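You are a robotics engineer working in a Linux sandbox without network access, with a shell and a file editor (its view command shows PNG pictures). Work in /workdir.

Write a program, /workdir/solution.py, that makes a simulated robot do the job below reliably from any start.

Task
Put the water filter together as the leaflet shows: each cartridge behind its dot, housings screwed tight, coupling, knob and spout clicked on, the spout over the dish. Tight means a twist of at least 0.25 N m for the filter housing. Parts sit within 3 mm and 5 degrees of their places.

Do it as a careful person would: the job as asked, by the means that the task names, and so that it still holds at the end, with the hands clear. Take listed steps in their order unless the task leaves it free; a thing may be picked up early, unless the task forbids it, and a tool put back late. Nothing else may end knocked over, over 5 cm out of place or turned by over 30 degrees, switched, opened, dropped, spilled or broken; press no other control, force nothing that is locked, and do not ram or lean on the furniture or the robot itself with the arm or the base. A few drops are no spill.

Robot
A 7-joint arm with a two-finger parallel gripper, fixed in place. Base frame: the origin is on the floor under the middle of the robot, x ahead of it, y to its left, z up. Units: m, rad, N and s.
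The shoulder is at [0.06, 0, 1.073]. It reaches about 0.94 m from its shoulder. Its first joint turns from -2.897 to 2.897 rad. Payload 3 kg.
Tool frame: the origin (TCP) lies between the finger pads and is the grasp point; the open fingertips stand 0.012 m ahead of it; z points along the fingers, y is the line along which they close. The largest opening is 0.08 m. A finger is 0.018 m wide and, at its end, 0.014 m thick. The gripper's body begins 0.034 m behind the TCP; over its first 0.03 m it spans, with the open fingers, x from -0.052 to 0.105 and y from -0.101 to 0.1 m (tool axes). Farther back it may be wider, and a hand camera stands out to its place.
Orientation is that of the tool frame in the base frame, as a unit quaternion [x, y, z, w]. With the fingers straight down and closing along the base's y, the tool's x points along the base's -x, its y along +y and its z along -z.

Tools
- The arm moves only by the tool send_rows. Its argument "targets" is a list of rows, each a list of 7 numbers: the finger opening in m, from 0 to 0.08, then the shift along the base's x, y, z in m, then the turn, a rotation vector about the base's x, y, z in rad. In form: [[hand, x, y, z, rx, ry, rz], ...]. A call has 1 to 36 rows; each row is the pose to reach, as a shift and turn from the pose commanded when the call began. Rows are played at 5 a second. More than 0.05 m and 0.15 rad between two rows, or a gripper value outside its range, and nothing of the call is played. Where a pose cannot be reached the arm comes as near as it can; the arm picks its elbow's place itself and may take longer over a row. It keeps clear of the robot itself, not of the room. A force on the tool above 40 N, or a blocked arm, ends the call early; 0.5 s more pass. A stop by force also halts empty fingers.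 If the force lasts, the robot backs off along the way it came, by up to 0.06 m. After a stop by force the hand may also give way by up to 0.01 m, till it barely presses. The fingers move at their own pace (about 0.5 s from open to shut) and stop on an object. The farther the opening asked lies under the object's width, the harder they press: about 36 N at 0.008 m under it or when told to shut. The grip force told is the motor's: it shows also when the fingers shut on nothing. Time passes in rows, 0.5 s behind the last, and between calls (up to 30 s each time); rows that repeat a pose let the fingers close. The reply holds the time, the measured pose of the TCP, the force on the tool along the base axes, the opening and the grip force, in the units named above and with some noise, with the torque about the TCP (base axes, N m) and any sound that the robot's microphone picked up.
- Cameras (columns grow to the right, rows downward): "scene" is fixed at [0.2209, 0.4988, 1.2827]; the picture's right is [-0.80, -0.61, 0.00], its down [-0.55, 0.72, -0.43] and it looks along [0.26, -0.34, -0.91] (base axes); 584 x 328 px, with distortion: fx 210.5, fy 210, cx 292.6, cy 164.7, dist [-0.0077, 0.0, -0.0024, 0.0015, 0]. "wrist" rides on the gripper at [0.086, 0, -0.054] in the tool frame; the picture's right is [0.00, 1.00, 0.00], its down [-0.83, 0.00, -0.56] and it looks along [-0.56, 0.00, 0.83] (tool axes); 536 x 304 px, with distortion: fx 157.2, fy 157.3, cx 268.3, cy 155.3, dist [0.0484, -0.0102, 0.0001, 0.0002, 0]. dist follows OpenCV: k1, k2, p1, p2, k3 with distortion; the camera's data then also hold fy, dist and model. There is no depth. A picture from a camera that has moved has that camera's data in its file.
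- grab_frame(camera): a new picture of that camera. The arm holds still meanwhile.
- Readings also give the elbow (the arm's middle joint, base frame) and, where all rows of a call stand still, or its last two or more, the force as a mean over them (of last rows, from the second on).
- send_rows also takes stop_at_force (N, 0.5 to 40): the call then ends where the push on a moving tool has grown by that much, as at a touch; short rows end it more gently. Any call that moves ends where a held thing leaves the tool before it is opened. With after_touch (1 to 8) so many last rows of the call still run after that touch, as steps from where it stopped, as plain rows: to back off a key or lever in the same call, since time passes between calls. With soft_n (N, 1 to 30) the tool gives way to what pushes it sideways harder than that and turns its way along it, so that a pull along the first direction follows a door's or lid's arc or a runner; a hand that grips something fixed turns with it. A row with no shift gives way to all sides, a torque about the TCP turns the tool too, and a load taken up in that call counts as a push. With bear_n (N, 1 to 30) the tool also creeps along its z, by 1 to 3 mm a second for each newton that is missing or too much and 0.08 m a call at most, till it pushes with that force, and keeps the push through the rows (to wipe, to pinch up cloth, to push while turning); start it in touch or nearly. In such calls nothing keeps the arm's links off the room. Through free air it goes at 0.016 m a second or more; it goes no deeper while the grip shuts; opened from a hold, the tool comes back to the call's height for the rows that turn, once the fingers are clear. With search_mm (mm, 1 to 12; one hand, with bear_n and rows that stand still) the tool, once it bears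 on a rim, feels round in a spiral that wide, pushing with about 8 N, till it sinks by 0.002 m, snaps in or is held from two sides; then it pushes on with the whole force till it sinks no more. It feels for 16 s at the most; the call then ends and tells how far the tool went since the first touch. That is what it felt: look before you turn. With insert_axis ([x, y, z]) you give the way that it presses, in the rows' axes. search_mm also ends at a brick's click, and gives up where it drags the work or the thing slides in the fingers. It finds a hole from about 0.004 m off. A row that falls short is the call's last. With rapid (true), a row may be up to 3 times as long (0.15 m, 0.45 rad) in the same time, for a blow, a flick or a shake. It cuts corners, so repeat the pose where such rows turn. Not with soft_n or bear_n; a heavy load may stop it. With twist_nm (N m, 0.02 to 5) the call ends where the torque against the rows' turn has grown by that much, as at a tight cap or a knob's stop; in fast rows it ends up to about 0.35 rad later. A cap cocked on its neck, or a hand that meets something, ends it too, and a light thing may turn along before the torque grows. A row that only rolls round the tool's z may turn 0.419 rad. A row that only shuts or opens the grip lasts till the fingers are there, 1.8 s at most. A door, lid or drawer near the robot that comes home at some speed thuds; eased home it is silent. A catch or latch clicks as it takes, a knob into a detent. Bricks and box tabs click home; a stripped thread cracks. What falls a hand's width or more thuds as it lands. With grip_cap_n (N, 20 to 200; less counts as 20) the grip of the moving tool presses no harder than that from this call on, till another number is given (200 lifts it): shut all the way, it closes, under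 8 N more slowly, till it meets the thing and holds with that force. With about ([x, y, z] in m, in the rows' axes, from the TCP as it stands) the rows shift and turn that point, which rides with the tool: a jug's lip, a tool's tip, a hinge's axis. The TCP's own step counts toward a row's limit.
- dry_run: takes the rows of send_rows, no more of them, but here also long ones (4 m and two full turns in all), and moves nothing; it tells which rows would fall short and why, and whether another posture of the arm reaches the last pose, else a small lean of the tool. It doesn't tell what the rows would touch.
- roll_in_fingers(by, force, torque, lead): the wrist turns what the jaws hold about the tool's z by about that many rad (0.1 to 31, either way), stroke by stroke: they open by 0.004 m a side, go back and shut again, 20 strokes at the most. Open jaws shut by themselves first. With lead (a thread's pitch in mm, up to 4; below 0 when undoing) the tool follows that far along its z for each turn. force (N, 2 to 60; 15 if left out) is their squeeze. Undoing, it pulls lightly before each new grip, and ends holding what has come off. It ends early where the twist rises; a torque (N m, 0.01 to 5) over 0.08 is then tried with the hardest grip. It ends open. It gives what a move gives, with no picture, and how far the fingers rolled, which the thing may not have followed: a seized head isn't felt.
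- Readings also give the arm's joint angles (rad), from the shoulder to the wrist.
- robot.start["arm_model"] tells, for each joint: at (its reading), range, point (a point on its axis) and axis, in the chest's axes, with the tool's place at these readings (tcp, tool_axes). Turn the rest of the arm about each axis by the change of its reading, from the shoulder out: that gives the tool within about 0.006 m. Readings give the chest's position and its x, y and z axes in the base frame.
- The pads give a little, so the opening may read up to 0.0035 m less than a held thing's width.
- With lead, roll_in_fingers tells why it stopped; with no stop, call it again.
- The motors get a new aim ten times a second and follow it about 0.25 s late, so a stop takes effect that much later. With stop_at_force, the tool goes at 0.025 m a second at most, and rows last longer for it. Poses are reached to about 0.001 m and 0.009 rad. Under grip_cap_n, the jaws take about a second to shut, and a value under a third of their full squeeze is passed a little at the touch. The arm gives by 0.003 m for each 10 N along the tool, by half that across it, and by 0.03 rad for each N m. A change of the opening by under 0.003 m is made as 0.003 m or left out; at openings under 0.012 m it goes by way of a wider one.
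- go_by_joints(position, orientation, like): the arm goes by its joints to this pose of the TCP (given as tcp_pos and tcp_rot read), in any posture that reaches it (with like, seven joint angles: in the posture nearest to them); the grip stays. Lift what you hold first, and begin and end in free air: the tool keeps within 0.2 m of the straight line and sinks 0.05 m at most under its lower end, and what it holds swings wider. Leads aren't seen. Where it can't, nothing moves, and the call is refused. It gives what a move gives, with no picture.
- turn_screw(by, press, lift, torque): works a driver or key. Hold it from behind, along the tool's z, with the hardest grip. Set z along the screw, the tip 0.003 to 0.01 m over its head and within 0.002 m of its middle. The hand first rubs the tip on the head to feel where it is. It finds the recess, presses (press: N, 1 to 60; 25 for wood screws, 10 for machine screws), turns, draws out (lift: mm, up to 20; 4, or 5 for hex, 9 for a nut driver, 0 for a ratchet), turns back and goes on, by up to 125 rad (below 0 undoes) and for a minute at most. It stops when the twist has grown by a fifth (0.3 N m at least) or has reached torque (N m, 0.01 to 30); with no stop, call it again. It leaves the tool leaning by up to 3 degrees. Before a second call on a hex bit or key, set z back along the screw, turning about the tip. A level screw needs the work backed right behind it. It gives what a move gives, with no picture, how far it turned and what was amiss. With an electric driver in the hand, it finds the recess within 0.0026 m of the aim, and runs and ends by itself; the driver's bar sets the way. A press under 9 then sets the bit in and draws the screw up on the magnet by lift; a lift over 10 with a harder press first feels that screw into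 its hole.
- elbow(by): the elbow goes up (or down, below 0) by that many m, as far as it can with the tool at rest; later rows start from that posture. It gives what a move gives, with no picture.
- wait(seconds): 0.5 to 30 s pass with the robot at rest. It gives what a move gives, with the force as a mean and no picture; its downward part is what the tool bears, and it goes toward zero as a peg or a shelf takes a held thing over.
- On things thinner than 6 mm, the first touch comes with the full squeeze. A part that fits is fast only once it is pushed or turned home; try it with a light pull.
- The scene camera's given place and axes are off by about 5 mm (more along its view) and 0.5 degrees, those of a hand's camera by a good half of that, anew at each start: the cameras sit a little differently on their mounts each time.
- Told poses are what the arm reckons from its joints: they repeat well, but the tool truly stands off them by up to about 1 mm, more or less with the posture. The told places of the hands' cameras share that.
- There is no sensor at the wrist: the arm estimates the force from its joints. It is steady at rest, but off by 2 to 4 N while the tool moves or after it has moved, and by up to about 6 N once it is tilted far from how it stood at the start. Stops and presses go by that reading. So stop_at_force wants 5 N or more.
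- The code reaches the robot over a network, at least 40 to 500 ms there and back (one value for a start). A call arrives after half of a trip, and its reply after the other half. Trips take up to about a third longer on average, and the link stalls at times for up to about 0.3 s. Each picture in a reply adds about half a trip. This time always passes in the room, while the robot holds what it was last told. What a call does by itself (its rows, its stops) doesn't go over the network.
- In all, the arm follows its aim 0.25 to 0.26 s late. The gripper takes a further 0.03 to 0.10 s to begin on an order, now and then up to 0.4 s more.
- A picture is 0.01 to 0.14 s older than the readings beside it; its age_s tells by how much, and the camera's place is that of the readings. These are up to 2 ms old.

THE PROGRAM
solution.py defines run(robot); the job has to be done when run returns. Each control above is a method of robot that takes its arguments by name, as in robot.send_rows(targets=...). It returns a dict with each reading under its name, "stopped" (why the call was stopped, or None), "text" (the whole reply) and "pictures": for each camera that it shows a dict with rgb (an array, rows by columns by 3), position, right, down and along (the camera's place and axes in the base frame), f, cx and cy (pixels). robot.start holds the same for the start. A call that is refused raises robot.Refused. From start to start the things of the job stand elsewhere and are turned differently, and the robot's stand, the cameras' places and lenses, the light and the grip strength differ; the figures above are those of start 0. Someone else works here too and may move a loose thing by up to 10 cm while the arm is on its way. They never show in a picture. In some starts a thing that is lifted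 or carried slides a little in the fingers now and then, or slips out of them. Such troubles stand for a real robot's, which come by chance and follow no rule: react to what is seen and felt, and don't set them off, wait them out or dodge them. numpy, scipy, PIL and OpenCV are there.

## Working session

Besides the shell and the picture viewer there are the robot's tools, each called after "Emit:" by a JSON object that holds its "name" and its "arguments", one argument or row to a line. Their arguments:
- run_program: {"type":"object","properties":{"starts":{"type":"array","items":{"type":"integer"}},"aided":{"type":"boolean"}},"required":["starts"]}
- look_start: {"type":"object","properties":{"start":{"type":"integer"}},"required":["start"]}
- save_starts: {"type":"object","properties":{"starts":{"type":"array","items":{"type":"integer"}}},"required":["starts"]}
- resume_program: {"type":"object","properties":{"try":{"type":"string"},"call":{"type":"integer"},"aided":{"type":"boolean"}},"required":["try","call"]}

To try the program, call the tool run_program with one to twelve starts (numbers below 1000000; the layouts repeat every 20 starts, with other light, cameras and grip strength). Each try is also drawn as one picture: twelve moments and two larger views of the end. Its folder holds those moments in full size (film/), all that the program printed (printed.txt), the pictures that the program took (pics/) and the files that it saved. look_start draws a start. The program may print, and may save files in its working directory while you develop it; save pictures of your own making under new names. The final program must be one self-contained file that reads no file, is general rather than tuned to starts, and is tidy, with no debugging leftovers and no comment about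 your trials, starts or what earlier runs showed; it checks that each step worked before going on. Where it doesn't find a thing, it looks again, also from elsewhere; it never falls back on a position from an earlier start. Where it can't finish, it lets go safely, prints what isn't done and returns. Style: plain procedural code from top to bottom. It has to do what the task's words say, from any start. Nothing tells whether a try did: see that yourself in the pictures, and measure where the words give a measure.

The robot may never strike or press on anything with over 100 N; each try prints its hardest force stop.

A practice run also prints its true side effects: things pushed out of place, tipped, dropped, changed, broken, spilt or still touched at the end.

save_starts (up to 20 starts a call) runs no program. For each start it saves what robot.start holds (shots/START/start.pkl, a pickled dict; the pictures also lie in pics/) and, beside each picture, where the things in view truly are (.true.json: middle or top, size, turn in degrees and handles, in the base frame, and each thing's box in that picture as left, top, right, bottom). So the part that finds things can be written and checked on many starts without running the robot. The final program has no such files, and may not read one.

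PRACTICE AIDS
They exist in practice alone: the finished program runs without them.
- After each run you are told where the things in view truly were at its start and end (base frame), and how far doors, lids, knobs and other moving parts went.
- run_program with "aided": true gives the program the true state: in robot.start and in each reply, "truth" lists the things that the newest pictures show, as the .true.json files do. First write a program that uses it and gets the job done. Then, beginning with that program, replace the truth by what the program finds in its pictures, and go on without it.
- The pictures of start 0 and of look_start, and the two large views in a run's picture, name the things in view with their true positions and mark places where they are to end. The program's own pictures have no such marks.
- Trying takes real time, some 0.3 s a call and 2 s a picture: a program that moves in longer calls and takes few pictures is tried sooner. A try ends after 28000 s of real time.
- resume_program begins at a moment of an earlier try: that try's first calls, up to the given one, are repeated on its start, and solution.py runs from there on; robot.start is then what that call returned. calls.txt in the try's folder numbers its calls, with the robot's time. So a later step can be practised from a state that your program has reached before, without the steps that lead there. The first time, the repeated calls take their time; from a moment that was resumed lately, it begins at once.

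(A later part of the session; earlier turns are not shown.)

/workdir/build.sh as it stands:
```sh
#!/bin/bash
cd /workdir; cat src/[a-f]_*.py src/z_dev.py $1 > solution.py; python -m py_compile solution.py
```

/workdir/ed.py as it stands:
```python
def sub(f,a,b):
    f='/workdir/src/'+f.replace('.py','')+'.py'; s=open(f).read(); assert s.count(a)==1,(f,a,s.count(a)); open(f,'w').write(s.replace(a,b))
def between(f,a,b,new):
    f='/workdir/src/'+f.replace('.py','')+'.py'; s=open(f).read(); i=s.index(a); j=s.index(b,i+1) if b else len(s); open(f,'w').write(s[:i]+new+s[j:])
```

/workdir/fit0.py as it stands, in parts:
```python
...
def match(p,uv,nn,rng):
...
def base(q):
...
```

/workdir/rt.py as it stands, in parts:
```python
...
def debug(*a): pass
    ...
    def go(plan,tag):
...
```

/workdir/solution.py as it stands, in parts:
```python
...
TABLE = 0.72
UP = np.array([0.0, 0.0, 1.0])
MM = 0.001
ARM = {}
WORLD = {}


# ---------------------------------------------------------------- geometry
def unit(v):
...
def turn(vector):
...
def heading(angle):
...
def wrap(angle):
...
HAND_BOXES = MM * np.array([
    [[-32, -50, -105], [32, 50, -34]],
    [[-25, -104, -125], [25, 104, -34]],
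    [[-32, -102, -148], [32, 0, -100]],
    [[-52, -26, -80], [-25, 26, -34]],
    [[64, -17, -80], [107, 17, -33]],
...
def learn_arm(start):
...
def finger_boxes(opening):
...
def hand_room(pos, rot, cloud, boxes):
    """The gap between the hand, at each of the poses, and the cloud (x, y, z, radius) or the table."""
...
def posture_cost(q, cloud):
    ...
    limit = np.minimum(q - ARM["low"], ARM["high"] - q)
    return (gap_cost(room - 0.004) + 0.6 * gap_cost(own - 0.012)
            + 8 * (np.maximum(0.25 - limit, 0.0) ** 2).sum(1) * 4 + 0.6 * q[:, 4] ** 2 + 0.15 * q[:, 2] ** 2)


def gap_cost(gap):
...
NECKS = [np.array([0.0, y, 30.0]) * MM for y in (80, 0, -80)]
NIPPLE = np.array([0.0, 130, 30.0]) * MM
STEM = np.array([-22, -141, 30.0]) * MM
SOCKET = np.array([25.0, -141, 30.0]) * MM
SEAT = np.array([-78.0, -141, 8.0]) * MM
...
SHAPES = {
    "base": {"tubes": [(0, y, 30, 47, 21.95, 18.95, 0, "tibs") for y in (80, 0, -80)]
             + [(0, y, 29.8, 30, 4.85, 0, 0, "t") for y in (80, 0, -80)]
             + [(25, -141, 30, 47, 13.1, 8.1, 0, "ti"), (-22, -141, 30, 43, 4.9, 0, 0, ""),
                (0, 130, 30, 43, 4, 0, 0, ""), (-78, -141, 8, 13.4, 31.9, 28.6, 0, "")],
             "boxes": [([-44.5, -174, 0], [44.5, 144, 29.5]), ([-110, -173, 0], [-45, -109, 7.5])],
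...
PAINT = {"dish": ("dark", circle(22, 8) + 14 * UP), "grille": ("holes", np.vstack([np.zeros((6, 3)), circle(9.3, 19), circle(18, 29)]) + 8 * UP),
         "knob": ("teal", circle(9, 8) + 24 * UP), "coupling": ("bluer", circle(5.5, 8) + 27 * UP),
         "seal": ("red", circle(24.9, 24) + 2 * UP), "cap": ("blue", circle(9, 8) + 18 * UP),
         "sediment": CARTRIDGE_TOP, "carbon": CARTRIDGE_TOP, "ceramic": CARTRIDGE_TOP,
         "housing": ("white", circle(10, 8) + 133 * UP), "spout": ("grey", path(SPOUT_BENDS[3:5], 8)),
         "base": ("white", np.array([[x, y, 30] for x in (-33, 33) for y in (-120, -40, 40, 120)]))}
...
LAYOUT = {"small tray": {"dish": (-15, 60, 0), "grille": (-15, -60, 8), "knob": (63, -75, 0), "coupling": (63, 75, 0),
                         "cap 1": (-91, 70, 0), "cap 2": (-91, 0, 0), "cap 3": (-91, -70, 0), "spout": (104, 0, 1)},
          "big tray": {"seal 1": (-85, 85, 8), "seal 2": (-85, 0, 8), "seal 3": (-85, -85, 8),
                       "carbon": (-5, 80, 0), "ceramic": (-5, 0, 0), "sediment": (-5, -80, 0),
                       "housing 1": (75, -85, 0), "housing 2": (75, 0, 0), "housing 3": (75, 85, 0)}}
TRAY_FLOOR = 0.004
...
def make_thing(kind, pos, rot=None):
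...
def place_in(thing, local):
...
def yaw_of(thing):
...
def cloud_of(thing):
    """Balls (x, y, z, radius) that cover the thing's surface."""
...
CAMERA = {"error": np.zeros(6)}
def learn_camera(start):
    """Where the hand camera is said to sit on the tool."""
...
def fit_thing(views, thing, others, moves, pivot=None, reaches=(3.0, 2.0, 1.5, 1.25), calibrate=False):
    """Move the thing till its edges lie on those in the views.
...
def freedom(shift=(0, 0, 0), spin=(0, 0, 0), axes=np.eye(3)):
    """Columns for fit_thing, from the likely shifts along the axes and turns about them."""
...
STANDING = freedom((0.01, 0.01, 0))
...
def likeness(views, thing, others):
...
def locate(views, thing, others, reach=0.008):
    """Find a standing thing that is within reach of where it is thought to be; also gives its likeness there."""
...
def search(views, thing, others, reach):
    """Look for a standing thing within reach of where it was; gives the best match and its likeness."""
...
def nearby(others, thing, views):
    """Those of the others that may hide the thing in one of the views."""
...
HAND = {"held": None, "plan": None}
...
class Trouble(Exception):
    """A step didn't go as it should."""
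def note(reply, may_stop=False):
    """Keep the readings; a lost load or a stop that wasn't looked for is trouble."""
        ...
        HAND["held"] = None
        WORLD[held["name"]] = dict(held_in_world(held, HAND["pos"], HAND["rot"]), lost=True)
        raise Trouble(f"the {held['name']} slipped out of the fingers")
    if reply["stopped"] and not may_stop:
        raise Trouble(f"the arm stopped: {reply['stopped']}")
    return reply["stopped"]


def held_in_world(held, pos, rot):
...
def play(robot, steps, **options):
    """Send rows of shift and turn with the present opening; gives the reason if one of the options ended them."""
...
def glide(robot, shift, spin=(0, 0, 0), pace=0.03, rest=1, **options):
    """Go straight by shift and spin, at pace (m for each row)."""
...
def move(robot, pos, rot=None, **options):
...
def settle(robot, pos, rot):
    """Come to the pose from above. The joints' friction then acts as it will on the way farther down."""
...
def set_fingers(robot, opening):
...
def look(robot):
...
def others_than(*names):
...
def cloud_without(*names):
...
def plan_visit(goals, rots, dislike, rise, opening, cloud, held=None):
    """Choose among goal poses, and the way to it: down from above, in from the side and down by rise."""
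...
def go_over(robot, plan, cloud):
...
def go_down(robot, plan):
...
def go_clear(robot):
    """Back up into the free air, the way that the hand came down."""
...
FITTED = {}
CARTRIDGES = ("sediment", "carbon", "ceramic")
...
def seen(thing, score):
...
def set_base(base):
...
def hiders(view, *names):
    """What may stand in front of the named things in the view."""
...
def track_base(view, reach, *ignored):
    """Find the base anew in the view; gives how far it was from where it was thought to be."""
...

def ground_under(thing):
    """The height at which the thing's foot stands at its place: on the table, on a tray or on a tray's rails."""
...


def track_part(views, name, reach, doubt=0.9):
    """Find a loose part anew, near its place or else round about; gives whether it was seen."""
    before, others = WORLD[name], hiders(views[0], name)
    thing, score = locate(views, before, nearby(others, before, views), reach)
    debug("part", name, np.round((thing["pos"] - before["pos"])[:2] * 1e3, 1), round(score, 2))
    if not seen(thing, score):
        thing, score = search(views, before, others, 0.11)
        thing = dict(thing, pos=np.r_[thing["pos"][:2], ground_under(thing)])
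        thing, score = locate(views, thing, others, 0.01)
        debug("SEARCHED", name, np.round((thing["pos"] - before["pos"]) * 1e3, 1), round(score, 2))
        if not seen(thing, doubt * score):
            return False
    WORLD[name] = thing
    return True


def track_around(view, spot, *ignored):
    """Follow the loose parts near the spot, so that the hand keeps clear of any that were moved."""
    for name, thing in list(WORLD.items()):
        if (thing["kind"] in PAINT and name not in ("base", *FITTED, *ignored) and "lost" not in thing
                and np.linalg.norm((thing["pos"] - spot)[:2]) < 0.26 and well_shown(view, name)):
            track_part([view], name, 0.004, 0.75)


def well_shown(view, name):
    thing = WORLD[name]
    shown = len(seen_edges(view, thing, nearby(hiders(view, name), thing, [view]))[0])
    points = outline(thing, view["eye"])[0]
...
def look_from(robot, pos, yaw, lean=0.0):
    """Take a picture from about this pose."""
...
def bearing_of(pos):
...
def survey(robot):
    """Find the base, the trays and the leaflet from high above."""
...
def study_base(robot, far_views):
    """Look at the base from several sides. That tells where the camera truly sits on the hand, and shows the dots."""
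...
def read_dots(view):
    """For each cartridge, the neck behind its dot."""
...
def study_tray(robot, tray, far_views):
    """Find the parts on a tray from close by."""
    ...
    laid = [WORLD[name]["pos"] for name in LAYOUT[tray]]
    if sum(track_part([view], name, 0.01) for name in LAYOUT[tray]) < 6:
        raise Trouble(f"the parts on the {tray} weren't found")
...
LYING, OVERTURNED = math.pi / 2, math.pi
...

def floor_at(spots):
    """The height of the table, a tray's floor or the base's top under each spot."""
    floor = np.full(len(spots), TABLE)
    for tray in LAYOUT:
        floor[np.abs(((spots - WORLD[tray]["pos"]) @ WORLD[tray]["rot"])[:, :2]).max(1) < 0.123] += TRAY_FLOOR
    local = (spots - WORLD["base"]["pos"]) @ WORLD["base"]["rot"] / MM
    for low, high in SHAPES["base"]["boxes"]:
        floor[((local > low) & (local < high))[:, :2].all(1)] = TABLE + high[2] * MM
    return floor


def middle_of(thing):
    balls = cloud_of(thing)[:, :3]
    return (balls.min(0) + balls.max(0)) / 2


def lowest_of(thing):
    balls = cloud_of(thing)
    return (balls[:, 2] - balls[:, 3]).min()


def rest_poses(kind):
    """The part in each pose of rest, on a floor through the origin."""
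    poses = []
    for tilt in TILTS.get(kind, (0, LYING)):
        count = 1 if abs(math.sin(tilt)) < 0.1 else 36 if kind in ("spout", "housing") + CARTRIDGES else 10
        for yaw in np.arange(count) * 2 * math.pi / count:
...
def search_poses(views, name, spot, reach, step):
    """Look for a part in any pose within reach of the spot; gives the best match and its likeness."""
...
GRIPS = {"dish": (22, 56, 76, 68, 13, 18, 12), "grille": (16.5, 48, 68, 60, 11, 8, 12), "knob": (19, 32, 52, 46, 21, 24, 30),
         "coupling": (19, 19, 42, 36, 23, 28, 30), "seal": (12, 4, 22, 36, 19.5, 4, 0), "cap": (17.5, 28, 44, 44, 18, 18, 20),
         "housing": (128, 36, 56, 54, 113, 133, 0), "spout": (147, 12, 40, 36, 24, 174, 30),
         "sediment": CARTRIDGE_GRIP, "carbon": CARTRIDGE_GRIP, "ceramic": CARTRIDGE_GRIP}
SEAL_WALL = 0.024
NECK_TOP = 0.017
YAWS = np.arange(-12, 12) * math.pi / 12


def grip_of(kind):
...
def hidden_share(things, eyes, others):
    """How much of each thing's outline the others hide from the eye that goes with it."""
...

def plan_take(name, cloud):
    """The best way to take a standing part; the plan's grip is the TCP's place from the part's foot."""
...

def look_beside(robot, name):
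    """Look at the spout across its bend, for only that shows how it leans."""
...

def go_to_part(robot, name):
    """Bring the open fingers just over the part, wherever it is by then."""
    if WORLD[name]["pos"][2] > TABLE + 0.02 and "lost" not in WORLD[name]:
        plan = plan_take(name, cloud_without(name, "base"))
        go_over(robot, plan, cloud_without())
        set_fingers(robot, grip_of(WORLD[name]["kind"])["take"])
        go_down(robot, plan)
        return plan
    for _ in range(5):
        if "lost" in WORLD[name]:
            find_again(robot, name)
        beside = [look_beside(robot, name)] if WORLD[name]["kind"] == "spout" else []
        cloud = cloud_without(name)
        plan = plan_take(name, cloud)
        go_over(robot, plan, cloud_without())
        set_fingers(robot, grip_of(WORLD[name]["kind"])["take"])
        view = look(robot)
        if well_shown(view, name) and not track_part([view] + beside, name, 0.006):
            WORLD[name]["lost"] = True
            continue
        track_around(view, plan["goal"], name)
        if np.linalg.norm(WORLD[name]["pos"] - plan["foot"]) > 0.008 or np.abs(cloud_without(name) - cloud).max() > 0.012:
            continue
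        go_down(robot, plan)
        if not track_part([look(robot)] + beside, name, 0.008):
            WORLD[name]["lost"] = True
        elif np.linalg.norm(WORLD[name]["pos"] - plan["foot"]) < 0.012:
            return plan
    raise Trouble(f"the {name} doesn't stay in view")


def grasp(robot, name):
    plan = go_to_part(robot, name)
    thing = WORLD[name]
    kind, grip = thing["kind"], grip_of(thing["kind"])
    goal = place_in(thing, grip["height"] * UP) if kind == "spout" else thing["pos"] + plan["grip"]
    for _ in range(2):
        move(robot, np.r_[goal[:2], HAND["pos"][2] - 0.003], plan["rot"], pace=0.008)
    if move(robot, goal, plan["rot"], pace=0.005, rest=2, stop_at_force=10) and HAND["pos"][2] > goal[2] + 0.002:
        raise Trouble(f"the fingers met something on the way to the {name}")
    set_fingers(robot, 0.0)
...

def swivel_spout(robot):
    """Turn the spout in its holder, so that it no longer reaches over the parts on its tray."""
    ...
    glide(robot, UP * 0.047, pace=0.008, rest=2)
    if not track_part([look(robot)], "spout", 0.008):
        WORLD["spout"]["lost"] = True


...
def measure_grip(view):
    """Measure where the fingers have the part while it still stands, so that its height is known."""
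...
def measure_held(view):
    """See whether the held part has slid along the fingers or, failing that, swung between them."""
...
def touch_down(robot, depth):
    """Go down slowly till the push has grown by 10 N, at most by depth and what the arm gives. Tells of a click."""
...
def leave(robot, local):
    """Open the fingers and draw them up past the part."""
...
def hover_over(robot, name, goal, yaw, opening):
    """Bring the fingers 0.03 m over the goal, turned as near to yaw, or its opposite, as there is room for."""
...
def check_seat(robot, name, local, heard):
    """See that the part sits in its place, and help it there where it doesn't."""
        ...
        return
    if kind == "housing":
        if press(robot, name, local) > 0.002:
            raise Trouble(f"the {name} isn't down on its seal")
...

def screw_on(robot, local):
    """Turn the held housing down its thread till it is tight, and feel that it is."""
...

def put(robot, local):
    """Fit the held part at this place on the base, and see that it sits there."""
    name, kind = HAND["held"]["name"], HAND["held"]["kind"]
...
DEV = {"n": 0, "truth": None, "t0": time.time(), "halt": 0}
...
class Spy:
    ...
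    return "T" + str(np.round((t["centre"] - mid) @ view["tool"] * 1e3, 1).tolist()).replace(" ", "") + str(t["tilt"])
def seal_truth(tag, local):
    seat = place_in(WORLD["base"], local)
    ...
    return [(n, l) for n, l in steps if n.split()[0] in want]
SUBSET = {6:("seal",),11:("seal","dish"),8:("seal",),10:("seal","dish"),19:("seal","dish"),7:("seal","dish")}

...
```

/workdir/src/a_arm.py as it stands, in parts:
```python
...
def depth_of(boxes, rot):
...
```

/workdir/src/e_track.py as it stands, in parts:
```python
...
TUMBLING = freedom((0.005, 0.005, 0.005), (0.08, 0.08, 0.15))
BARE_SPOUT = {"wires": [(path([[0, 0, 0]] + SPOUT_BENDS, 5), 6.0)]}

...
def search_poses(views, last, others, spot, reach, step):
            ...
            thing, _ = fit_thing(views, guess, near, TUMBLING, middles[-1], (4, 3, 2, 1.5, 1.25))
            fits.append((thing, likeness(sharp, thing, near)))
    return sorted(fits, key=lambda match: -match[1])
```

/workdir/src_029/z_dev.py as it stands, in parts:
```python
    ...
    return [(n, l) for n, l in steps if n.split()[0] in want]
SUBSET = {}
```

```bash
cd /workdir && cat > t.py <<'E'
from ed import *
# ---- moving
sub('a_arm','WORLD = {}\n','WORLD = {}\nBUMPS = []\n')
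sub('a_arm','''    return (gap_cost(room - 0.004) + 0.6 * gap_cost(own - 0.012)
            + 8 * (np.maximum(0.25 - limit, 0.0) ** 2).sum(1) * 4 + 0.6 * q[:, 4] ** 2 + 0.15 * q[:, 2] ** 2)''','''    return (gap_cost(room - 0.004) + 0.6 * gap_cost(own - 0.012)
            + 32 * (np.maximum(0.25 - limit, 0.0) ** 2).sum(1) + 0.6 * q[:, 4] ** 2 + 0.15 * q[:, 2] ** 2
            + sum(10 * np.exp(-((q - bump)[:, :6] ** 2).sum(1) / 0.1) for bump in BUMPS))''')
sub('d_move','''        WORLD[held["name"]] = dict(held_in_world(held, HAND["pos"], HAND["rot"]), lost=True)
''','''        thing = held_in_world(held, HAND["pos"], HAND["rot"])
        WORLD[held["name"]] = dict(thing, pos=np.r_[thing["pos"][:2], TABLE], lost=True)
''')
sub('d_move','''    if reply["stopped"] and not may_stop:
''','''    if reply["stopped"] and not may_stop:
        BUMPS.append(HAND["q"])
''')
# ---- tracking
between('e_track','def floor_at','def middle_of','')
between('e_track','def ground_under','def track_part','''def floor_at(spots):
    """The height of the table, a tray's floor or the base's top under each spot."""
    floor = np.full(len(spots), TABLE)
    for tray in LAYOUT:
        floor[np.abs(((spots - WORLD[tray]["pos"]) @ WORLD[tray]["rot"])[:, :2]).max(1) < 0.123] += TRAY_FLOOR
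    local = (spots - WORLD["base"]["pos"]) @ WORLD["base"]["rot"] / MM
    for low, high in SHAPES["base"]["boxes"]:
        floor[((local > low) & (local < high))[:, :2].all(1)] = TABLE + high[2] * MM
    return floor


def ground_under(thing):
    """The height at which the thing's foot stands at its place: on the floor there, or on its rails."""
    rests = [0]
    for tray, parts in LAYOUT.items():
        local = (thing["pos"] - WORLD[tray]["pos"]) @ WORLD[tray]["rot"] / MM
        rests += [z for name, (x, y, z) in parts.items() if name.split()[0] == thing["kind"]
                  and math.hypot(local[0] - x, (local[1] - y) * (0.3 if thing["kind"] == "seal" else 1)) < 13]
    return floor_at(thing["pos"][None])[0] + max(rests) * MM


def stands(thing):
    return tilt_of(thing) < (0.25 if thing["kind"] == "spout" else 0.05)


''')
between('e_track','def track_part','def well_shown','''def track_part(views, name, reach, doubt=0.9):
    """Find a loose part anew, near its place or else round about; gives whether it was seen, and marks it as lost if not."""
    before, others = WORLD[name], hiders(views[0], name)
    thing, score = locate(views, before, nearby(others, before, views), reach if stands(before) else 0.016)
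    debug("part", name, np.round((thing["pos"] - before["pos"])[:2] * 1e3, 1), round(score, 2))
    if not seen(thing, score) and stands(before):
        thing, score = search(views, before, others, 0.11)
        thing = dict(thing, pos=np.r_[thing["pos"][:2], ground_under(thing)])
        thing, score = locate(views, thing, others, 0.01)
        debug("SEARCHED", name, np.round((thing["pos"] - before["pos"]) * 1e3, 1), round(score, 2))
        score *= doubt
    found = seen(thing, score if stands(before) else 1.3 * score)
    WORLD[name] = thing if found else dict(before, lost=True)
    return found


def track_around(view, spot, *ignored):
    """Follow the loose parts near the spot, so that the hand keeps clear of any that were moved."""
    for name, thing in list(WORLD.items()):
        if (thing["kind"] in PAINT and name not in ("base", *FITTED, *ignored) and "lost" not in thing
                and np.linalg.norm((thing["pos"] - spot)[:2]) < 0.26 and well_shown(view, name)):
            track_part([view], name, 0.004, 0.75)


''')
sub('e_track','''    if sum(track_part([view], name, 0.01) for name in LAYOUT[tray]) < 6:''','''    if sum(track_part([view], name, 0.01) for name in LAYOUT[tray]) < 6:''')
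sub('e_track','''            fits.append((thing, likeness(sharp, thing, near)))
    return sorted(fits, key=lambda match: -match[1])
''','''            fits.append((thing, likeness(sharp, thing, near) * plausibility(thing)))
    return sorted(fits, key=lambda match: -match[1])


def plausibility(thing):
    """Long parts seldom come to lie on the base. Overturned, a dish shows a part of its edges, and a cap more of them."""
    if thing["kind"] in TALL and tilt_of(thing) > 1 and floor_at(middle_of(thing)[None])[0] > TABLE + 0.02:
        return 0.7
    return 1.0 if tilt_of(thing) < 2.6 else 0.93 if thing["kind"] == "dish" else 1.07


def level_off(views, thing, others):
    """A part that seems a little tilted is taken to stand level if that explains the views about as well."""
    if tilt_of(thing) > 0.5:
        return thing
    if thing["kind"] == "spout":
        return make_thing("spout", np.r_[thing["pos"][:2], ground_under(thing)], thing["rot"])
    level, _ = fit_thing(views, make_thing(thing["kind"], thing["pos"]), others, freedom((0.005, 0.005, 0.005)))
    for ground in (ground_under(level), floor_at(level["pos"][None])[0]):
        if abs(level["pos"][2] - ground) < 0.004:
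            level, _ = fit_thing(views, dict(level, pos=np.r_[level["pos"][:2], ground]), others, STANDING)
    return level if tilt_of(thing) < 0.1 or likeness(views, level, others) > 0.85 * likeness(views, thing, others) else thing


def look_round(robot, spot, height, lean):
    """Pictures of the spot from three sides."""
    out = (spot - ARM["point"][0]) * [1, 1, 0]
    over = ARM["point"][0] * [1, 1, 0] + unit(out) * np.clip(np.linalg.norm(out), 0.33, 0.74) + height * UP
    return [look_from(robot, over, bearing_of(spot) + spin, lean) for spin in (-1.0, 0.0, 1.0)]


def find_again(robot, name):
    """Look for a lost part from high above, in wider and wider circles, and at the likely matches from close by.
    A part that isn't found is struck off."""
    last = WORLD[name]
    set_fingers(robot, 0.08)
    spots = [middle_of(last)] + sorted((place_in(WORLD[tray], np.array([x, y, 0])) for tray, x, y in SEARCH_SPOTS),
                                       key=lambda spot: np.linalg.norm(spot - last["pos"]))
    wrong = MISTAKEN.setdefault(name, [])
    for spot in spots:
        views = look_round(robot, spot, 1.0, -0.15)
        track_around(views[1], spot)
        others = [other for other in others_than(name) if "lost" not in other]
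        tries = 0
        for guess, score in search_poses(views, last, others, spot, 0.2, 0.006):
            middle = middle_of(guess)
            if tries < 2 and seen(guess, 1.35 * score) and all(np.linalg.norm(middle - place) > 0.03 for place in wrong):
                debug("FAR", name, middle, round(math.degrees(tilt_of(guess))), score, lost_truth(name))
                tries += 1
                WORLD[name] = dict(guess, lost=True)
                near = look_round(robot, middle, middle[2] + (0.15 if last["kind"] in TALL else 0.085), 0.0)
                thing, score = search_poses(near, guess, others, middle, 0, 0.003)[0]
                debug("NEAR", name, middle_of(thing), round(math.degrees(tilt_of(thing))), score, lost_truth(name))
                if seen(thing, score):
                    thing.pop("lost", None)
                    WORLD[name] = level_off(near, thing, nearby(hiders(near[0], name), thing, near))
                    debug("FOUND", name, WORLD[name]["pos"], round(math.degrees(tilt_of(WORLD[name]))))
                    return
                wrong.append(middle)
    del WORLD[name]
    print(f"The {name} isn't to be found.")


def find_lost(robot):
    for name in list(WORLD):
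        if "lost" in WORLD[name]:
            find_again(robot, name)
''')
sub('e_track','''BARE_SPOUT =''','''SEARCH_SPOTS = [("base", -0.03, 0), ("small tray", 0, 0), ("big tray", 0, 0), ("big tray", 0.22, 0.1), ("big tray", 0.05, 0.3),
                ("small tray", 0.22, 0)]
MISTAKEN = {}
BARE_SPOUT =''')
# ---- taking
between('f_job','def plan_take','def look_beside','''def standing_grips(thing):
    """The ways to grip a standing part: the tool's yaw and lean, the TCP's place from the part's foot, and a cost."""
    kind, height, bearing = thing["kind"], grip_of(thing["kind"])["height"], bearing_of(thing["pos"])
    if kind == "spout":
        tip_lean = math.asin(thing["rot"][2, 0])
        return [(yaw_of(thing) + math.pi + spin, lean - tip_lean, height * thing["rot"][:, 2], 4 * abs(spin) + 3 * lean)
                for spin in (0, 0.12, -0.12, 0.25, -0.25) for lean in (0, 0.15, 0.3)]
    if kind == "seal":
        raised = thing["pos"][2] > floor_at(thing["pos"][None])[0] + 0.004
        sides = yaw_of(WORLD["big tray"]) + np.array([1, -1]) * math.pi / 2 if raised else YAWS
        return [(yaw, 0, SEAL_WALL * heading(side) + height * UP, 0.3 * abs(wrap(yaw - bearing)))
                for side in sides for yaw in (side + math.pi / 2, side - math.pi / 2)]
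    return [(bearing + yaw, lean, (height + 0.005 * abs(lean)) * UP, 0.03 * yaw ** 2 + 4 * abs(lean))
            for yaw in YAWS for lean in (0, -0.2, 0.2, -0.4, 0.4, -0.55, -0.7)]


def ways_down(held):
    """The tool's leans at which the held part can be let go so that it comes to stand, or to lie if it was overturned.
    With each go the TCP's height over the floor and a cost."""
    kind, axis = held["kind"], held["rot"][:, 2]
    upright = 0.0 if kind == "seal" else math.atan2(-axis[0], -axis[2])
    leans = np.r_[upright, np.arange(-1.6, 1.01, 0.1)]
    rots, tilts, balls = np.array([tool_down(0, lean) for lean in leans]), np.abs(wrap(leans - upright)), cloud_of(held)
    touch = (balls[:, 3] - rots[:, 2] @ balls[:, :3].T).max(1)
    heights = np.max([touch, depth_of(HAND_BOXES, rots) + 0.009, depth_of(finger_boxes(0.08), rots)], 0)
    if kind in TALL or kind == "seal":
        good = (tilts == 0) & (heights < touch + 0.003)
    elif kind in ("dish", "grille"):
        good = tilts < 1.25
    else:
        good = (tilts < 0.5) | ((tilt_of(held["home"]) > 2.3) & (np.abs(tilts - LYING) < 0.3))
    costs = 3 * tilts + 100 * (heights - touch) + 0.5 * leans ** 2
    return sorted(np.c_[leans, heights, costs][good & (leans > -1.61) & (leans < 1.01)].tolist(), key=lambda way: way[2])[:3]


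def fallen_grips(thing):
    """The ways to grip a fallen part so that it can be turned upright between the fingers' line; a seal goes by its high side."""
    kind, axis = thing["kind"], thing["rot"][:, 2]
    facing = math.atan2(axis[1], axis[0])
    if kind == "seal":
        return [(side + across, 0, thing["rot"] @ (SEAL_WALL * unit(heading(side) @ thing["rot"] * [1, 1, 0])) + 0.0115 * UP, abs(spin))
                for spin in (0, 0.3, -0.3, 0.6, -0.6) for side in [facing + math.pi + spin] for across in (LYING, -LYING)]
    handle = place_in(thing, UP * (-0.002 if tilt_of(thing) > 2.3 else HANDLES.get(kind, 0.075)))
    floor, grips = floor_at(handle[None])[0], []
    for yaw in facing + (YAWS[::2] if tilt_of(thing) > 2.9 else np.array([0, math.pi])):
        for lean in (-0.75, -0.63, -0.5, -0.3, -0.15, 0, 0.15, 0.27, 0.35, 0.42):
            rot = tool_down(yaw, lean)
            sunk = floor + depth_of(finger_boxes(0.08), rot[None])[0] + 0.001 - handle[2]
            tcp = handle - max(0.0, sunk) / math.cos(lean) * rot[:, 2]
            ways = ways_down(dict(make_thing(kind, (thing["pos"] - tcp) @ rot, rot.T @ thing["rot"]), home=thing))
            if ways:
                own = hand_room(tcp[None], rot[None], cloud_of(thing), HAND_BOXES)[0]
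                grips.append((yaw, lean, tcp - thing["pos"], ways[0][2] + gap_cost(own + 0.016)))
    if not grips:
        raise Trouble("the part can't be stood up")
    return grips


def plan_take(thing, others):
    """The best way to take a part; the plan's grip is the TCP's place from the part's foot."""
    grip = grip_of(thing["kind"])
    choices = standing_grips(thing) if stands(thing) else fallen_grips(thing)
    rots = np.array([tool_down(yaw, lean) for yaw, lean, _, _ in choices])
    grips = np.array([choice[2] for choice in choices])
    rise = max(0.03, grip["top"] + 0.022 - grip["height"]) if stands(thing) else 0.05
    eyes = thing["pos"] + grips + rise * UP + rots @ CAMERA["at"]
    near = [other for other in others if other["kind"] in GRIPS and np.linalg.norm((other["pos"] - thing["pos"])[:2]) < 0.14]
    dislike = np.array([choice[3] for choice in choices]) + 3 * hidden_share([thing] * len(eyes), eyes, near)
    plan = plan_visit(thing["pos"] + grips, rots, dislike, rise, grip["take"], np.vstack([cloud_of(other) for other in others]))
    return dict(plan, grip=grips[plan["choice"]], foot=thing["pos"])


''')
sub('f_job','NECK_TOP = 0.017\n','''NECK_TOP = 0.017
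# How far from its foot a lying part is gripped.
HANDLES = {"dish": 0.012, "grille": 0.008, "knob": 0.012, "coupling": 0.012, "cap": 0.009, "housing": 0.126, "spout": 0.128}
''')
between('f_job','def go_to_part','def swivel_spout','''def go_to_part(robot, name):
    """Bring the open fingers just over the part, wherever it is by then."""
    for _ in range(6):
        find_lost(robot)
        if name not in WORLD:
            raise Trouble("it is gone")
        beside = [look_beside(robot, name)] if name == "spout" and stands(WORLD[name]) else []
        if "lost" in WORLD[name]:
            continue
        cloud = cloud_without(name)
        plan = plan_take(WORLD[name], others_than(name))
        go_over(robot, plan, cloud_without())
        set_fingers(robot, grip_of(WORLD[name]["kind"])["take"])
        view = look(robot)
        if well_shown(view, name) and not track_part([view] + beside, name, 0.006):
            continue
        track_around(view, plan["goal"], name)
        if np.linalg.norm(WORLD[name]["pos"] - plan["foot"]) > 0.008 or np.abs(cloud_without(name) - cloud).max() > 0.012:
            continue
        go_down(robot, plan)
        if track_part([look(robot)] + beside, name, 0.008) and np.linalg.norm(WORLD[name]["pos"] - plan["foot"]) < 0.012:
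            return plan
    raise Trouble(f"the {name} doesn't stay in view")


def grasp(robot, name):
    plan = go_to_part(robot, name)
    thing = WORLD[name]
    kind, grip = thing["kind"], grip_of(thing["kind"])
    goal = place_in(thing, grip["height"] * UP) if kind == "spout" and stands(thing) else thing["pos"] + plan["grip"]
    for _ in range(2):
        move(robot, np.r_[goal[:2], HAND["pos"][2] - 0.003], plan["rot"], pace=0.008)
    if move(robot, goal, plan["rot"], pace=0.005, rest=2, stop_at_force=10) and HAND["pos"][2] > goal[2] + 0.003:
        thing["lost"] = True
        raise Trouble(f"the fingers met something on the way to the {name}")
    set_fingers(robot, 0.0)
    if not max(0.0022, grip["width"] - 0.004) < HAND["width"] < grip["width"] + 0.0025:
        set_fingers(robot, grip["take"])
        thing["lost"] = True
        raise Trouble(f"the fingers didn't close on the {name} as they should")
    pos, rot = (thing["pos"] - HAND["pos"]) @ HAND["rot"], HAND["rot"].T @ thing["rot"]
    axis = unit(rot[:, 2] * [1, 0, 1])
    if kind == "seal":
        pos[1] = math.copysign(SEAL_WALL, pos[1]) if stands(thing) else pos[1]
    elif kind == "spout" and stands(thing):
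        pos[1], rot = 0.0, np.stack([np.cross([0, -1, 0], axis), [0, -1, 0], axis], 1)
    else:
        pos[1], rot = 0.0, turn(np.cross(rot[:, 2], axis)) @ rot
    HAND["held"] = dict(make_thing(kind, pos, rot), name=name, width=HAND["width"], home=WORLD.pop(name))
    if stands(thing):
        measure_grip(look(robot))


def take(robot, name):
    """Get the part upright into the fingers; one that has fallen over is stood up first."""
    for _ in range(5):
        if not HAND["held"]:
            grasp(robot, name)
            home = HAND["held"]["home"]
            way = (HAND["rot"] @ HAND["held"]["rot"])[:, 2] if stands(home) else UP
            glide(robot, way * (0.025 if name == "spout" else 0.012), pace=0.005, rest=0)
        if stands(HAND["held"]["home"]):
            return
        set_down(robot)
    raise Trouble(f"the {name} won't stand")


def free_spots(held):
    """Places on and behind the trays where the held part has room to stand, each with the cost of taking it from there."""
    if held["kind"] == "spout":
        return [(place_in(WORLD["small tray"], np.array(LAYOUT["small tray"]["spout"]) * MM) + TRAY_FLOOR * UP, 0.0)]
    spots = [place_in(WORLD[tray], np.array(local) * MM) for tray in LAYOUT for local in LAYOUT[tray].values() if not local[2]]
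    spots += [place_in(WORLD["big tray"], np.array([0.19, y, 0])) for y in (-0.08, 0, 0.08)] + [middle_of(held["home"])]
    cloud, radius = cloud_without(), max(tube[4] for tube in SHAPES[held["kind"]]["tubes"] + SHAPES[held["kind"]].get("glass", []))
    free = []
    for spot, floor in zip(spots, floor_at(np.array(spots))):
        if np.linalg.norm(cloud[:, :2] - spot[:2], axis=1).min() > radius * MM + 0.012 and np.linalg.norm(spot[:2]) < 0.85:
            thing = make_thing(held["kind"], np.r_[spot[:2], floor])
            free.append((thing["pos"], plan_take(thing, others_than())["cost"] + 0.5 * (floor == TABLE)))
    if not free:
        raise Trouble("there is no room to set it down")
    return sorted(free, key=lambda match: match[1])[:8]


def set_down(robot):
    """Stand the held part up in a free place, or the spout in its holder, and let go."""
    held = HAND["held"]
    kind, cloud = held["kind"], cloud_without()
    go_clear(robot)
    if kind in TALL:
        measure_held(look(robot))
    choices = []
    for spot, cost in free_spots(held):
        for lean, height, more in ways_down(held):
            for rot in (tool_down(yaw, lean) for yaw in YAWS):
                choices.append(((spot - rot @ held["pos"]) * [1, 1, 0] + (spot[2] + height) * UP, rot, cost + more))
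    if not choices:
        raise Trouble("it can't be set down as it is held")
    goals, rots, dislike = (np.array(column) for column in zip(*choices))
    plan = plan_visit(goals, rots, dislike, 0.035, grip_of(kind)["take"], cloud, held)
    debug("SET DOWN", plan["goal"], round(plan["rot"][2, 2], 2))
    foot = plan["goal"] + plan["rot"] @ held["pos"]
    go_over(robot, plan, cloud)
    go_down(robot, plan)
    if kind in TALL:
        for _ in range(2):
            measure_held(look(robot))
            rot = turn(np.cross((HAND["rot"] @ held["rot"])[:, 2], UP)) @ HAND["rot"]
            settle(robot, foot + 0.022 * UP - rot @ held["pos"], rot)
        touch_down(robot, 0.022)
        if kind == "spout" and (HAND["pos"] + HAND["rot"] @ held["pos"] - foot)[2] > 0.008:
            play(robot, np.zeros((30, 6)), bear_n=8, search_mm=7, insert_axis=[0, 0, -1])
    else:
        move(robot, plan["goal"], plan["rot"], pace=0.004, rest=2, stop_at_force=10)
    debug("letting go", np.round((HAND["pos"] + HAND["rot"] @ held["pos"] - foot) * 1e3, 1))
    let_go(robot)


def let_go(robot):
    """Open the fingers and draw them away; the part has to be looked for again."""
    held, HAND["held"] = HAND["held"], None
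    WORLD[held["name"]] = dict(held_in_world(held, HAND["pos"], HAND["rot"]), lost=True)
    set_fingers(robot, HAND["width"] + 0.0045)
    set_fingers(robot, grip_of(held["kind"])["take"])
    if held["kind"] == "spout":
        glide(robot, -0.035 * HAND["rot"][:, 2], pace=0.008)
    go_clear(robot)


''')
sub('f_job','''    if not track_part([look(robot)], "spout", 0.008):
        WORLD["spout"]["lost"] = True
''','''    track_part([look(robot)], "spout", 0.008)
''')
sub('f_job','''    thing = WORLD[name]
    yaw = min((yaw_of(thing) + side''','''    thing = WORLD[name]
    yaw = min((yaw_of(thing) + side''')
between('f_job','def screw_on','def put(robot','''def grip_crown(robot, name, local):
    """Bring the open fingers, upright, round the crown of a housing that stands on its neck."""
    goal = place_in(WORLD["base"], local + (grip_of("housing")["height"] + 0.005) * UP)
    hover_over(robot, name, goal, bearing_of(goal), grip_of("housing")["leave"])
    move(robot, goal, pace=0.005, rest=2, stop_at_force=10)


def screw_on(robot, name, local):
    """Turn the housing between the fingers down its thread till it is tight, and feel that it is."""
    for call in range(4):
        if call:
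            track_base(look(robot), 0.004, name)
            nominal = place_in(WORLD["base"], local + grip_of("housing")["height"] * UP)
            move(robot, np.r_[nominal[:2], min(HAND["pos"][2], nominal[2] + 0.006)], pace=0.003, rest=2)
        note(robot.roll_in_fingers(by=20, force=25, torque=0.42, lead=3), may_stop=True)
        HAND["opening"] = HAND["width"]
        debug("screwed", (HAND["pos"] - place_in(WORLD["base"], local + grip_of("housing")["height"] * UP)) * 1e3)
        if "rose" in HAND["text"]:
            set_fingers(robot, 0.0)
            rest = HAND["torque"][2]
            tight = play(robot, np.outer(np.linspace(0.01, 0.25, 25), [0, 0, 0, 0, 0, -1]), twist_nm=0.33)
            debug("twist", HAND["torque"][2] - rest, tight)
            set_fingers(robot, grip_of("housing")["leave"])
            if tight:
                glide(robot, UP * 0.03, pace=0.006, rest=2)
                return
    raise Trouble("the housing doesn't get tight")


def screw_on_again(robot, name, local):
    """Undo a housing that stands on its neck till it is free of its thread, and screw it on anew."""
    grip_crown(robot, name, local)
    note(robot.roll_in_fingers(by=-18, force=40, lead=-3), may_stop=True)
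    set_fingers(robot, grip_of("housing")["leave"])
    glide(robot, UP * 0.03, pace=0.006, rest=2)
    track_base(look(robot), 0.004, name)
    grip_crown(robot, name, local)
    screw_on(robot, name, local)


''')
between('f_job','''    if kind == "housing":
        screw_on(robot, local)''',None,'''    if kind == "housing" and HAND["rot"][2, 2] < -0.998:
        HAND["held"], WORLD[name] = None, make_thing(kind, place_in(WORLD["base"], local))
    else:
        leave(robot, local)
        if kind == "housing":
            grip_crown(robot, name, local)
    if kind == "housing":
        screw_on(robot, name, local)
    return heard


def on_seat(name, local):
    """Whether a loose part is in or on its seat, so that it only has to be pushed or screwed home."""
    if name not in WORLD or name == "spout":
        return False
    off = WORLD[name]["pos"] - place_in(WORLD["base"], local)
    return np.linalg.norm(off[:2]) < 0.007 and abs(off[2]) < 0.024 and tilt_of(WORLD[name]) < (0.45 if "seal" in name else 0.1)


def fit_part(robot, name, local):
    """Fit a part at this place on the base and see that it sits there; after trouble, go on from how things then are."""
    nudged = False
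    for attempt in range(6):
        debug("=====", name)
        try:
            if HAND["held"] and (attempt == 3 or HAND["held"]["name"] != name):
                set_down(robot)
            if not HAND["held"]:
                find_lost(robot)
                if name not in WORLD:
                    return
            heard = False
            if "housing" in name and on_seat(name, local):
                screw_on_again(robot, name, local)
            elif on_seat(name, local) and not nudged:
                nudged = True
            else:
                nudged = False
                take(robot, name)
                heard = put(robot, local)
            check_seat(robot, name, local, heard)
            FITTED[name] = local
            set_base(WORLD["base"])
            return
        except (Trouble, robot.Refused) as trouble:
            print(f"{name}: {trouble}")
            debug("TROUBLE", trouble)


def get_to_know(robot):
    """Find all the things and read the dots; gives the steps in the leaflet's order, each a part and its place on the base."""
    WORLD.clear()
    far_views = survey(robot)
    necks = read_dots(study_base(robot, far_views))
    study_tray(robot, "big tray", far_views)
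    study_tray(robot, "small tray", far_views)
    steps = [("dish", SEAT), ("knob", STEM), ("coupling", NIPPLE), ("grille", SEAT + 0.014 * UP)]
    steps += [(f"seal {i + 1}", neck) for i, neck in enumerate(NECKS)]
    steps += [(name, NECKS[necks[name]]) for name in CARTRIDGES]
    steps += [(f"cap {i + 1}", neck + 0.092 * UP) for i, neck in enumerate(NECKS)]
    steps += [(f"housing {i + 1}", neck + 0.0035 * UP) for i, neck in enumerate(NECKS[::-1])]
    return steps + [("spout", SOCKET)]


def make_room(robot):
    """Where the spout is in the way of the hand, turn it aside."""
    if max(plan_take(WORLD[name], others_than(name, "dish", "grille"))["cost"] for name in ("dish", "cap 1", "cap 2")) > 2:
        debug("===== swivel")
        swivel_spout(robot)


def put_down(robot):
    """Bring what is still in the fingers down where it is, till it touches, and let go."""
    if HAND["held"]:
        touch_down(robot, lowest_of(held_in_world(HAND["held"], HAND["pos"], HAND["rot"])) - TABLE)
        let_go(robot)


def try_to(action, robot, tries):
    for _ in range(tries):
        try:
            return action(robot)
        except (Trouble, robot.Refused) as trouble:
            print(f"Trouble: {trouble}")
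            debug("TROUBLE", trouble)


def run(robot):
    robot = Spy(robot)
    learn_arm(robot.start)
    learn_camera(robot.start)
    note(robot.start)
    HAND["opening"] = 0.08
    steps = try_to(get_to_know, robot, 3)
    if not steps:
        print("Nothing is done: the things weren't found.")
        return
    steps = dev_steps(steps, robot)
    try_to(make_room, robot, 1)
    for i, (name, local) in enumerate(steps):
        if all(other in FITTED for other, place in steps[:i] if np.allclose(place[:2], local[:2])):
            fit_part(robot, name, local)
    if HAND["held"]:
        try_to(set_down, robot, 1)
    try_to(put_down, robot, 2)
    try_to(go_clear, robot, 2)
    missing = [name for name, _ in steps if name not in FITTED]
    print("Not done: " + ", ".join(missing) if missing else "The water filter is put together.")
''')
sub('f_job','''    """Fit the held part at this place on the base, and see that it sits there."""''','''    """Put the held part in at this place on the base; tells of a click."""''')
sub('z_dev','def seal_truth','''def lost_truth(name):
    kind = name.split()[0]
    known = [middle_of(o) for o in others_than(name) if o["kind"] == kind]
    return [(t["centre"], t["tilt"]) for t in DEV["truth"] or [] if NAMES.get(t["name"], "") == kind and all(np.linalg.norm(t["centre"] - k) > 0.015 for k in known)]
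def seal_truth''')
between('z_dev','SUBSET = {6',None,'SUBSET = {}\n')
E
python t.py && ./build.sh && python -m pyflakes solution.py 2>/dev/null; grep -n "plan_take(" src/*.py rt.py
```

```text
src/f_job.py:91:def plan_take(thing, others):
src/f_job.py:124:        plan = plan_take(WORLD[name], others_than(name))
src/f_job.py:192:            free.append((thing["pos"], plan_take(thing, others_than())["cost"] + 0.5 * (floor == TABLE)))
src/f_job.py:666:    if max(plan_take(WORLD[name], others_than(name, "dish", "grille"))["cost"] for name in ("dish", "cap 1", "cap 2")) > 2:
rt.py:46:        p=plan_take(name,cloud_without(name)); go(p,'t-'+name)
```

```bash
cd /workdir && cat > t.py <<'E'
from ed import *
sub('e_track','MISTAKEN = {}\n','MISTAKEN = []\n')
sub('e_track','    wrong = MISTAKEN.setdefault(name, [])\n','    wrong = list(MISTAKEN)\n')
sub('f_job','''        set_fingers(robot, grip["take"])
        thing["lost"] = True
''','''        set_fingers(robot, grip["take"])
        thing["lost"] = True
        if kind in TALL and not stands(thing) and middle_of(thing)[2] > TABLE + 0.035:
            MISTAKEN.append(middle_of(thing))
''')
sub('f_job','dislike, 0.035, grip_of(kind)["take"], cloud, held)','dislike, 0.05, grip_of(kind)["take"], cloud, held)')
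sub('f_job','-0.035 * HAND["rot"][:, 2]','-0.045 * HAND["rot"][:, 2]')
E
python t.py; cat rt.py
```

```text
from dv import *
import sys
def debug(*a): pass
def world(s):
    WORLD.clear(); FITTED.clear(); HAND.update(held=None,plan=None)
    st=load(s); learn_arm(st); learn_camera(st); T=truth(s)
    g=lambda n:[t for t in T if t['name']==n]
    b=g('water filter base')[0]; R=turn(UP*math.radians(b['yaw']+90))
    if R[0,0]<0: R=R@turn(UP*math.pi)
    WORLD['base']=make_thing('base',np.r_[b['centre'][:2],TABLE]+R@[0.0325,0.013,0],R)
    def tray(name,opts):
        for n,l in opts:
            if g(n):
                t=g(n); y=math.radians(t[0]['yaw']); y=(y-yaw_of(WORLD['base'])+math.pi/4)%(math.pi/2)-math.pi/4+yaw_of(WORLD['base']); r=turn(UP*y)
                if len(t) in (1,3) and (len(t)==3)==(n in('filter housing','housing seal','cartridge cap')):
                    WORLD[name]=make_thing('tray',np.r_[np.mean([u['centre'][:2] for u in t],0),TABLE]-r@np.array(l)*MM,r); lay_out(name); return
        raise Exception(name)
    tray('big tray',[('filter housing',(75,0,0)),('housing seal',(-85,0,0))])
    tray('small tray',[('drip dish',(-15,60,0)),('inlet coupling',(63,75,0)),('drip grille',(-15,-60,0)),('cartridge cap',(-91,0,0))])
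    WORLD['leaflet']=make_thing('leaflet',place_in(WORLD['base'],np.array([0.11,0,0])),R)
    return st
def steps():
    st=[("dish", SEAT), ("knob", STEM), ("coupling", NIPPLE), ("grille", SEAT + 0.014 * UP)]
    st+=[(f"seal {i + 1}", neck) for i, neck in enumerate(NECKS)]+[(n,NECKS[i]) for i,n in enumerate(CARTRIDGES)]
    st+=[(f"cap {i + 1}", neck + 0.092 * UP) for i, neck in enumerate(NECKS)]+[(f"housing {i + 1}", neck + 0.0035 * UP) for i, neck in enumerate(NECKS[::-1])]
    return st+[("spout", SOCKET)]
def one(s):
    try: st=world(s)
    except Exception as e: return f'{s} no world {e}'
    import os
    WORLD['spout']['rot']=turn(UP*float(os.environ.get('SP',0)))@WORLD['spout']['rot']
    a,b=WORLD['big tray']['pos'],WORLD['small tray']['pos']; back=unit(np.cross(a-b,UP)); mid=(a+b)/2
    q=postures(np.array([b+0.26*UP]),tool_down(bearing_of(b))[None])[0]; q=q[posture_cost(q,cloud_without()).argmin()]
    o=[]; worst=(-1,''); n=0
    def go(plan,tag):
        nonlocal q,worst,n
        sts,c=route(q,plan['joints'],cloud_without(),HAND['held']); n+=len(sts)
        path=np.vstack([np.linspace(x,y,15) for x,y in zip([q]+sts,sts)]); P_,A,tcp,_=chain(path)
        pts=np.stack([P_[:,5],P_[:,5]+0.08*A[:,5],P_[:,6],P_[:,3]],1); bk=np.where(pts[:,:,2]+0.055>1.32,(pts-mid)@back+0.055,-1).max()
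        if bk>worst[0]: worst=(float(round(bk,2)),tag)
        if c>0.6 or plan['cost']>3 or len(sts)>3 or abs(plan['final'][4])>1 or tcp[:,2].max()>1.16: o.append(f"{tag}:p{plan['cost']:.1f} r{c:.1f} n{len(sts)} ln{-math.asin(plan["rot"][2,0]):.1f} q5 {plan['final'][4]:.1f} z{tcp[:,2].max():.2f}")
        q=plan['joints']
    for name,local in steps():
        if os.environ.get('SMALL') and name not in LAYOUT['small tray']:
            th=WORLD[name]; WORLD[name]=make_thing(th['kind'],place_in(WORLD['base'],local),WORLD['base']['rot']); continue
        p=plan_take(name,cloud_without(name)); go(p,'t-'+name)
        th=WORLD.pop(name); HAND['held']=dict(make_thing(th['kind'],(th['pos']-p['goal'])@p['rot'],p['rot'].T@th['rot']),name=name)
        top=np.r_[p['top'][:2],clear_height(HAND['held'])]; q=solve_joints(q[None],top[None],p['rot'][None],15)[0][0]
        p=plan_put(local,cloud_without()); go(p,'p-'+name)
        HAND['held']=None; WORLD[name]=make_thing(th['kind'],place_in(WORLD['base'],local),WORLD['base']['rot']); FITTED[name]=local
        top=np.r_[p['top'][:2],clear_height(None)]; q=solve_joints(q[None],top[None],p['rot'][None],15)[0][0]
    return f"{s} base{(WORLD['base']['pos']-mid)@back:.2f} legs{n} back{worst} "+'; '.join(o)
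def safe(s):
    try: return one(s)
    except Trouble as e: return f'{s} {e} '+str([np.round(WORLD[n]['pos'][:2],2) for n in ('base','big tray','small tray')])+str(list(FITTED)[-1:])
if __name__=='__main__':
    from multiprocessing import Pool
    for r in Pool(2).imap(safe,[int(x) for x in sys.argv[1:]] or range(20)): print(r,flush=True)
```

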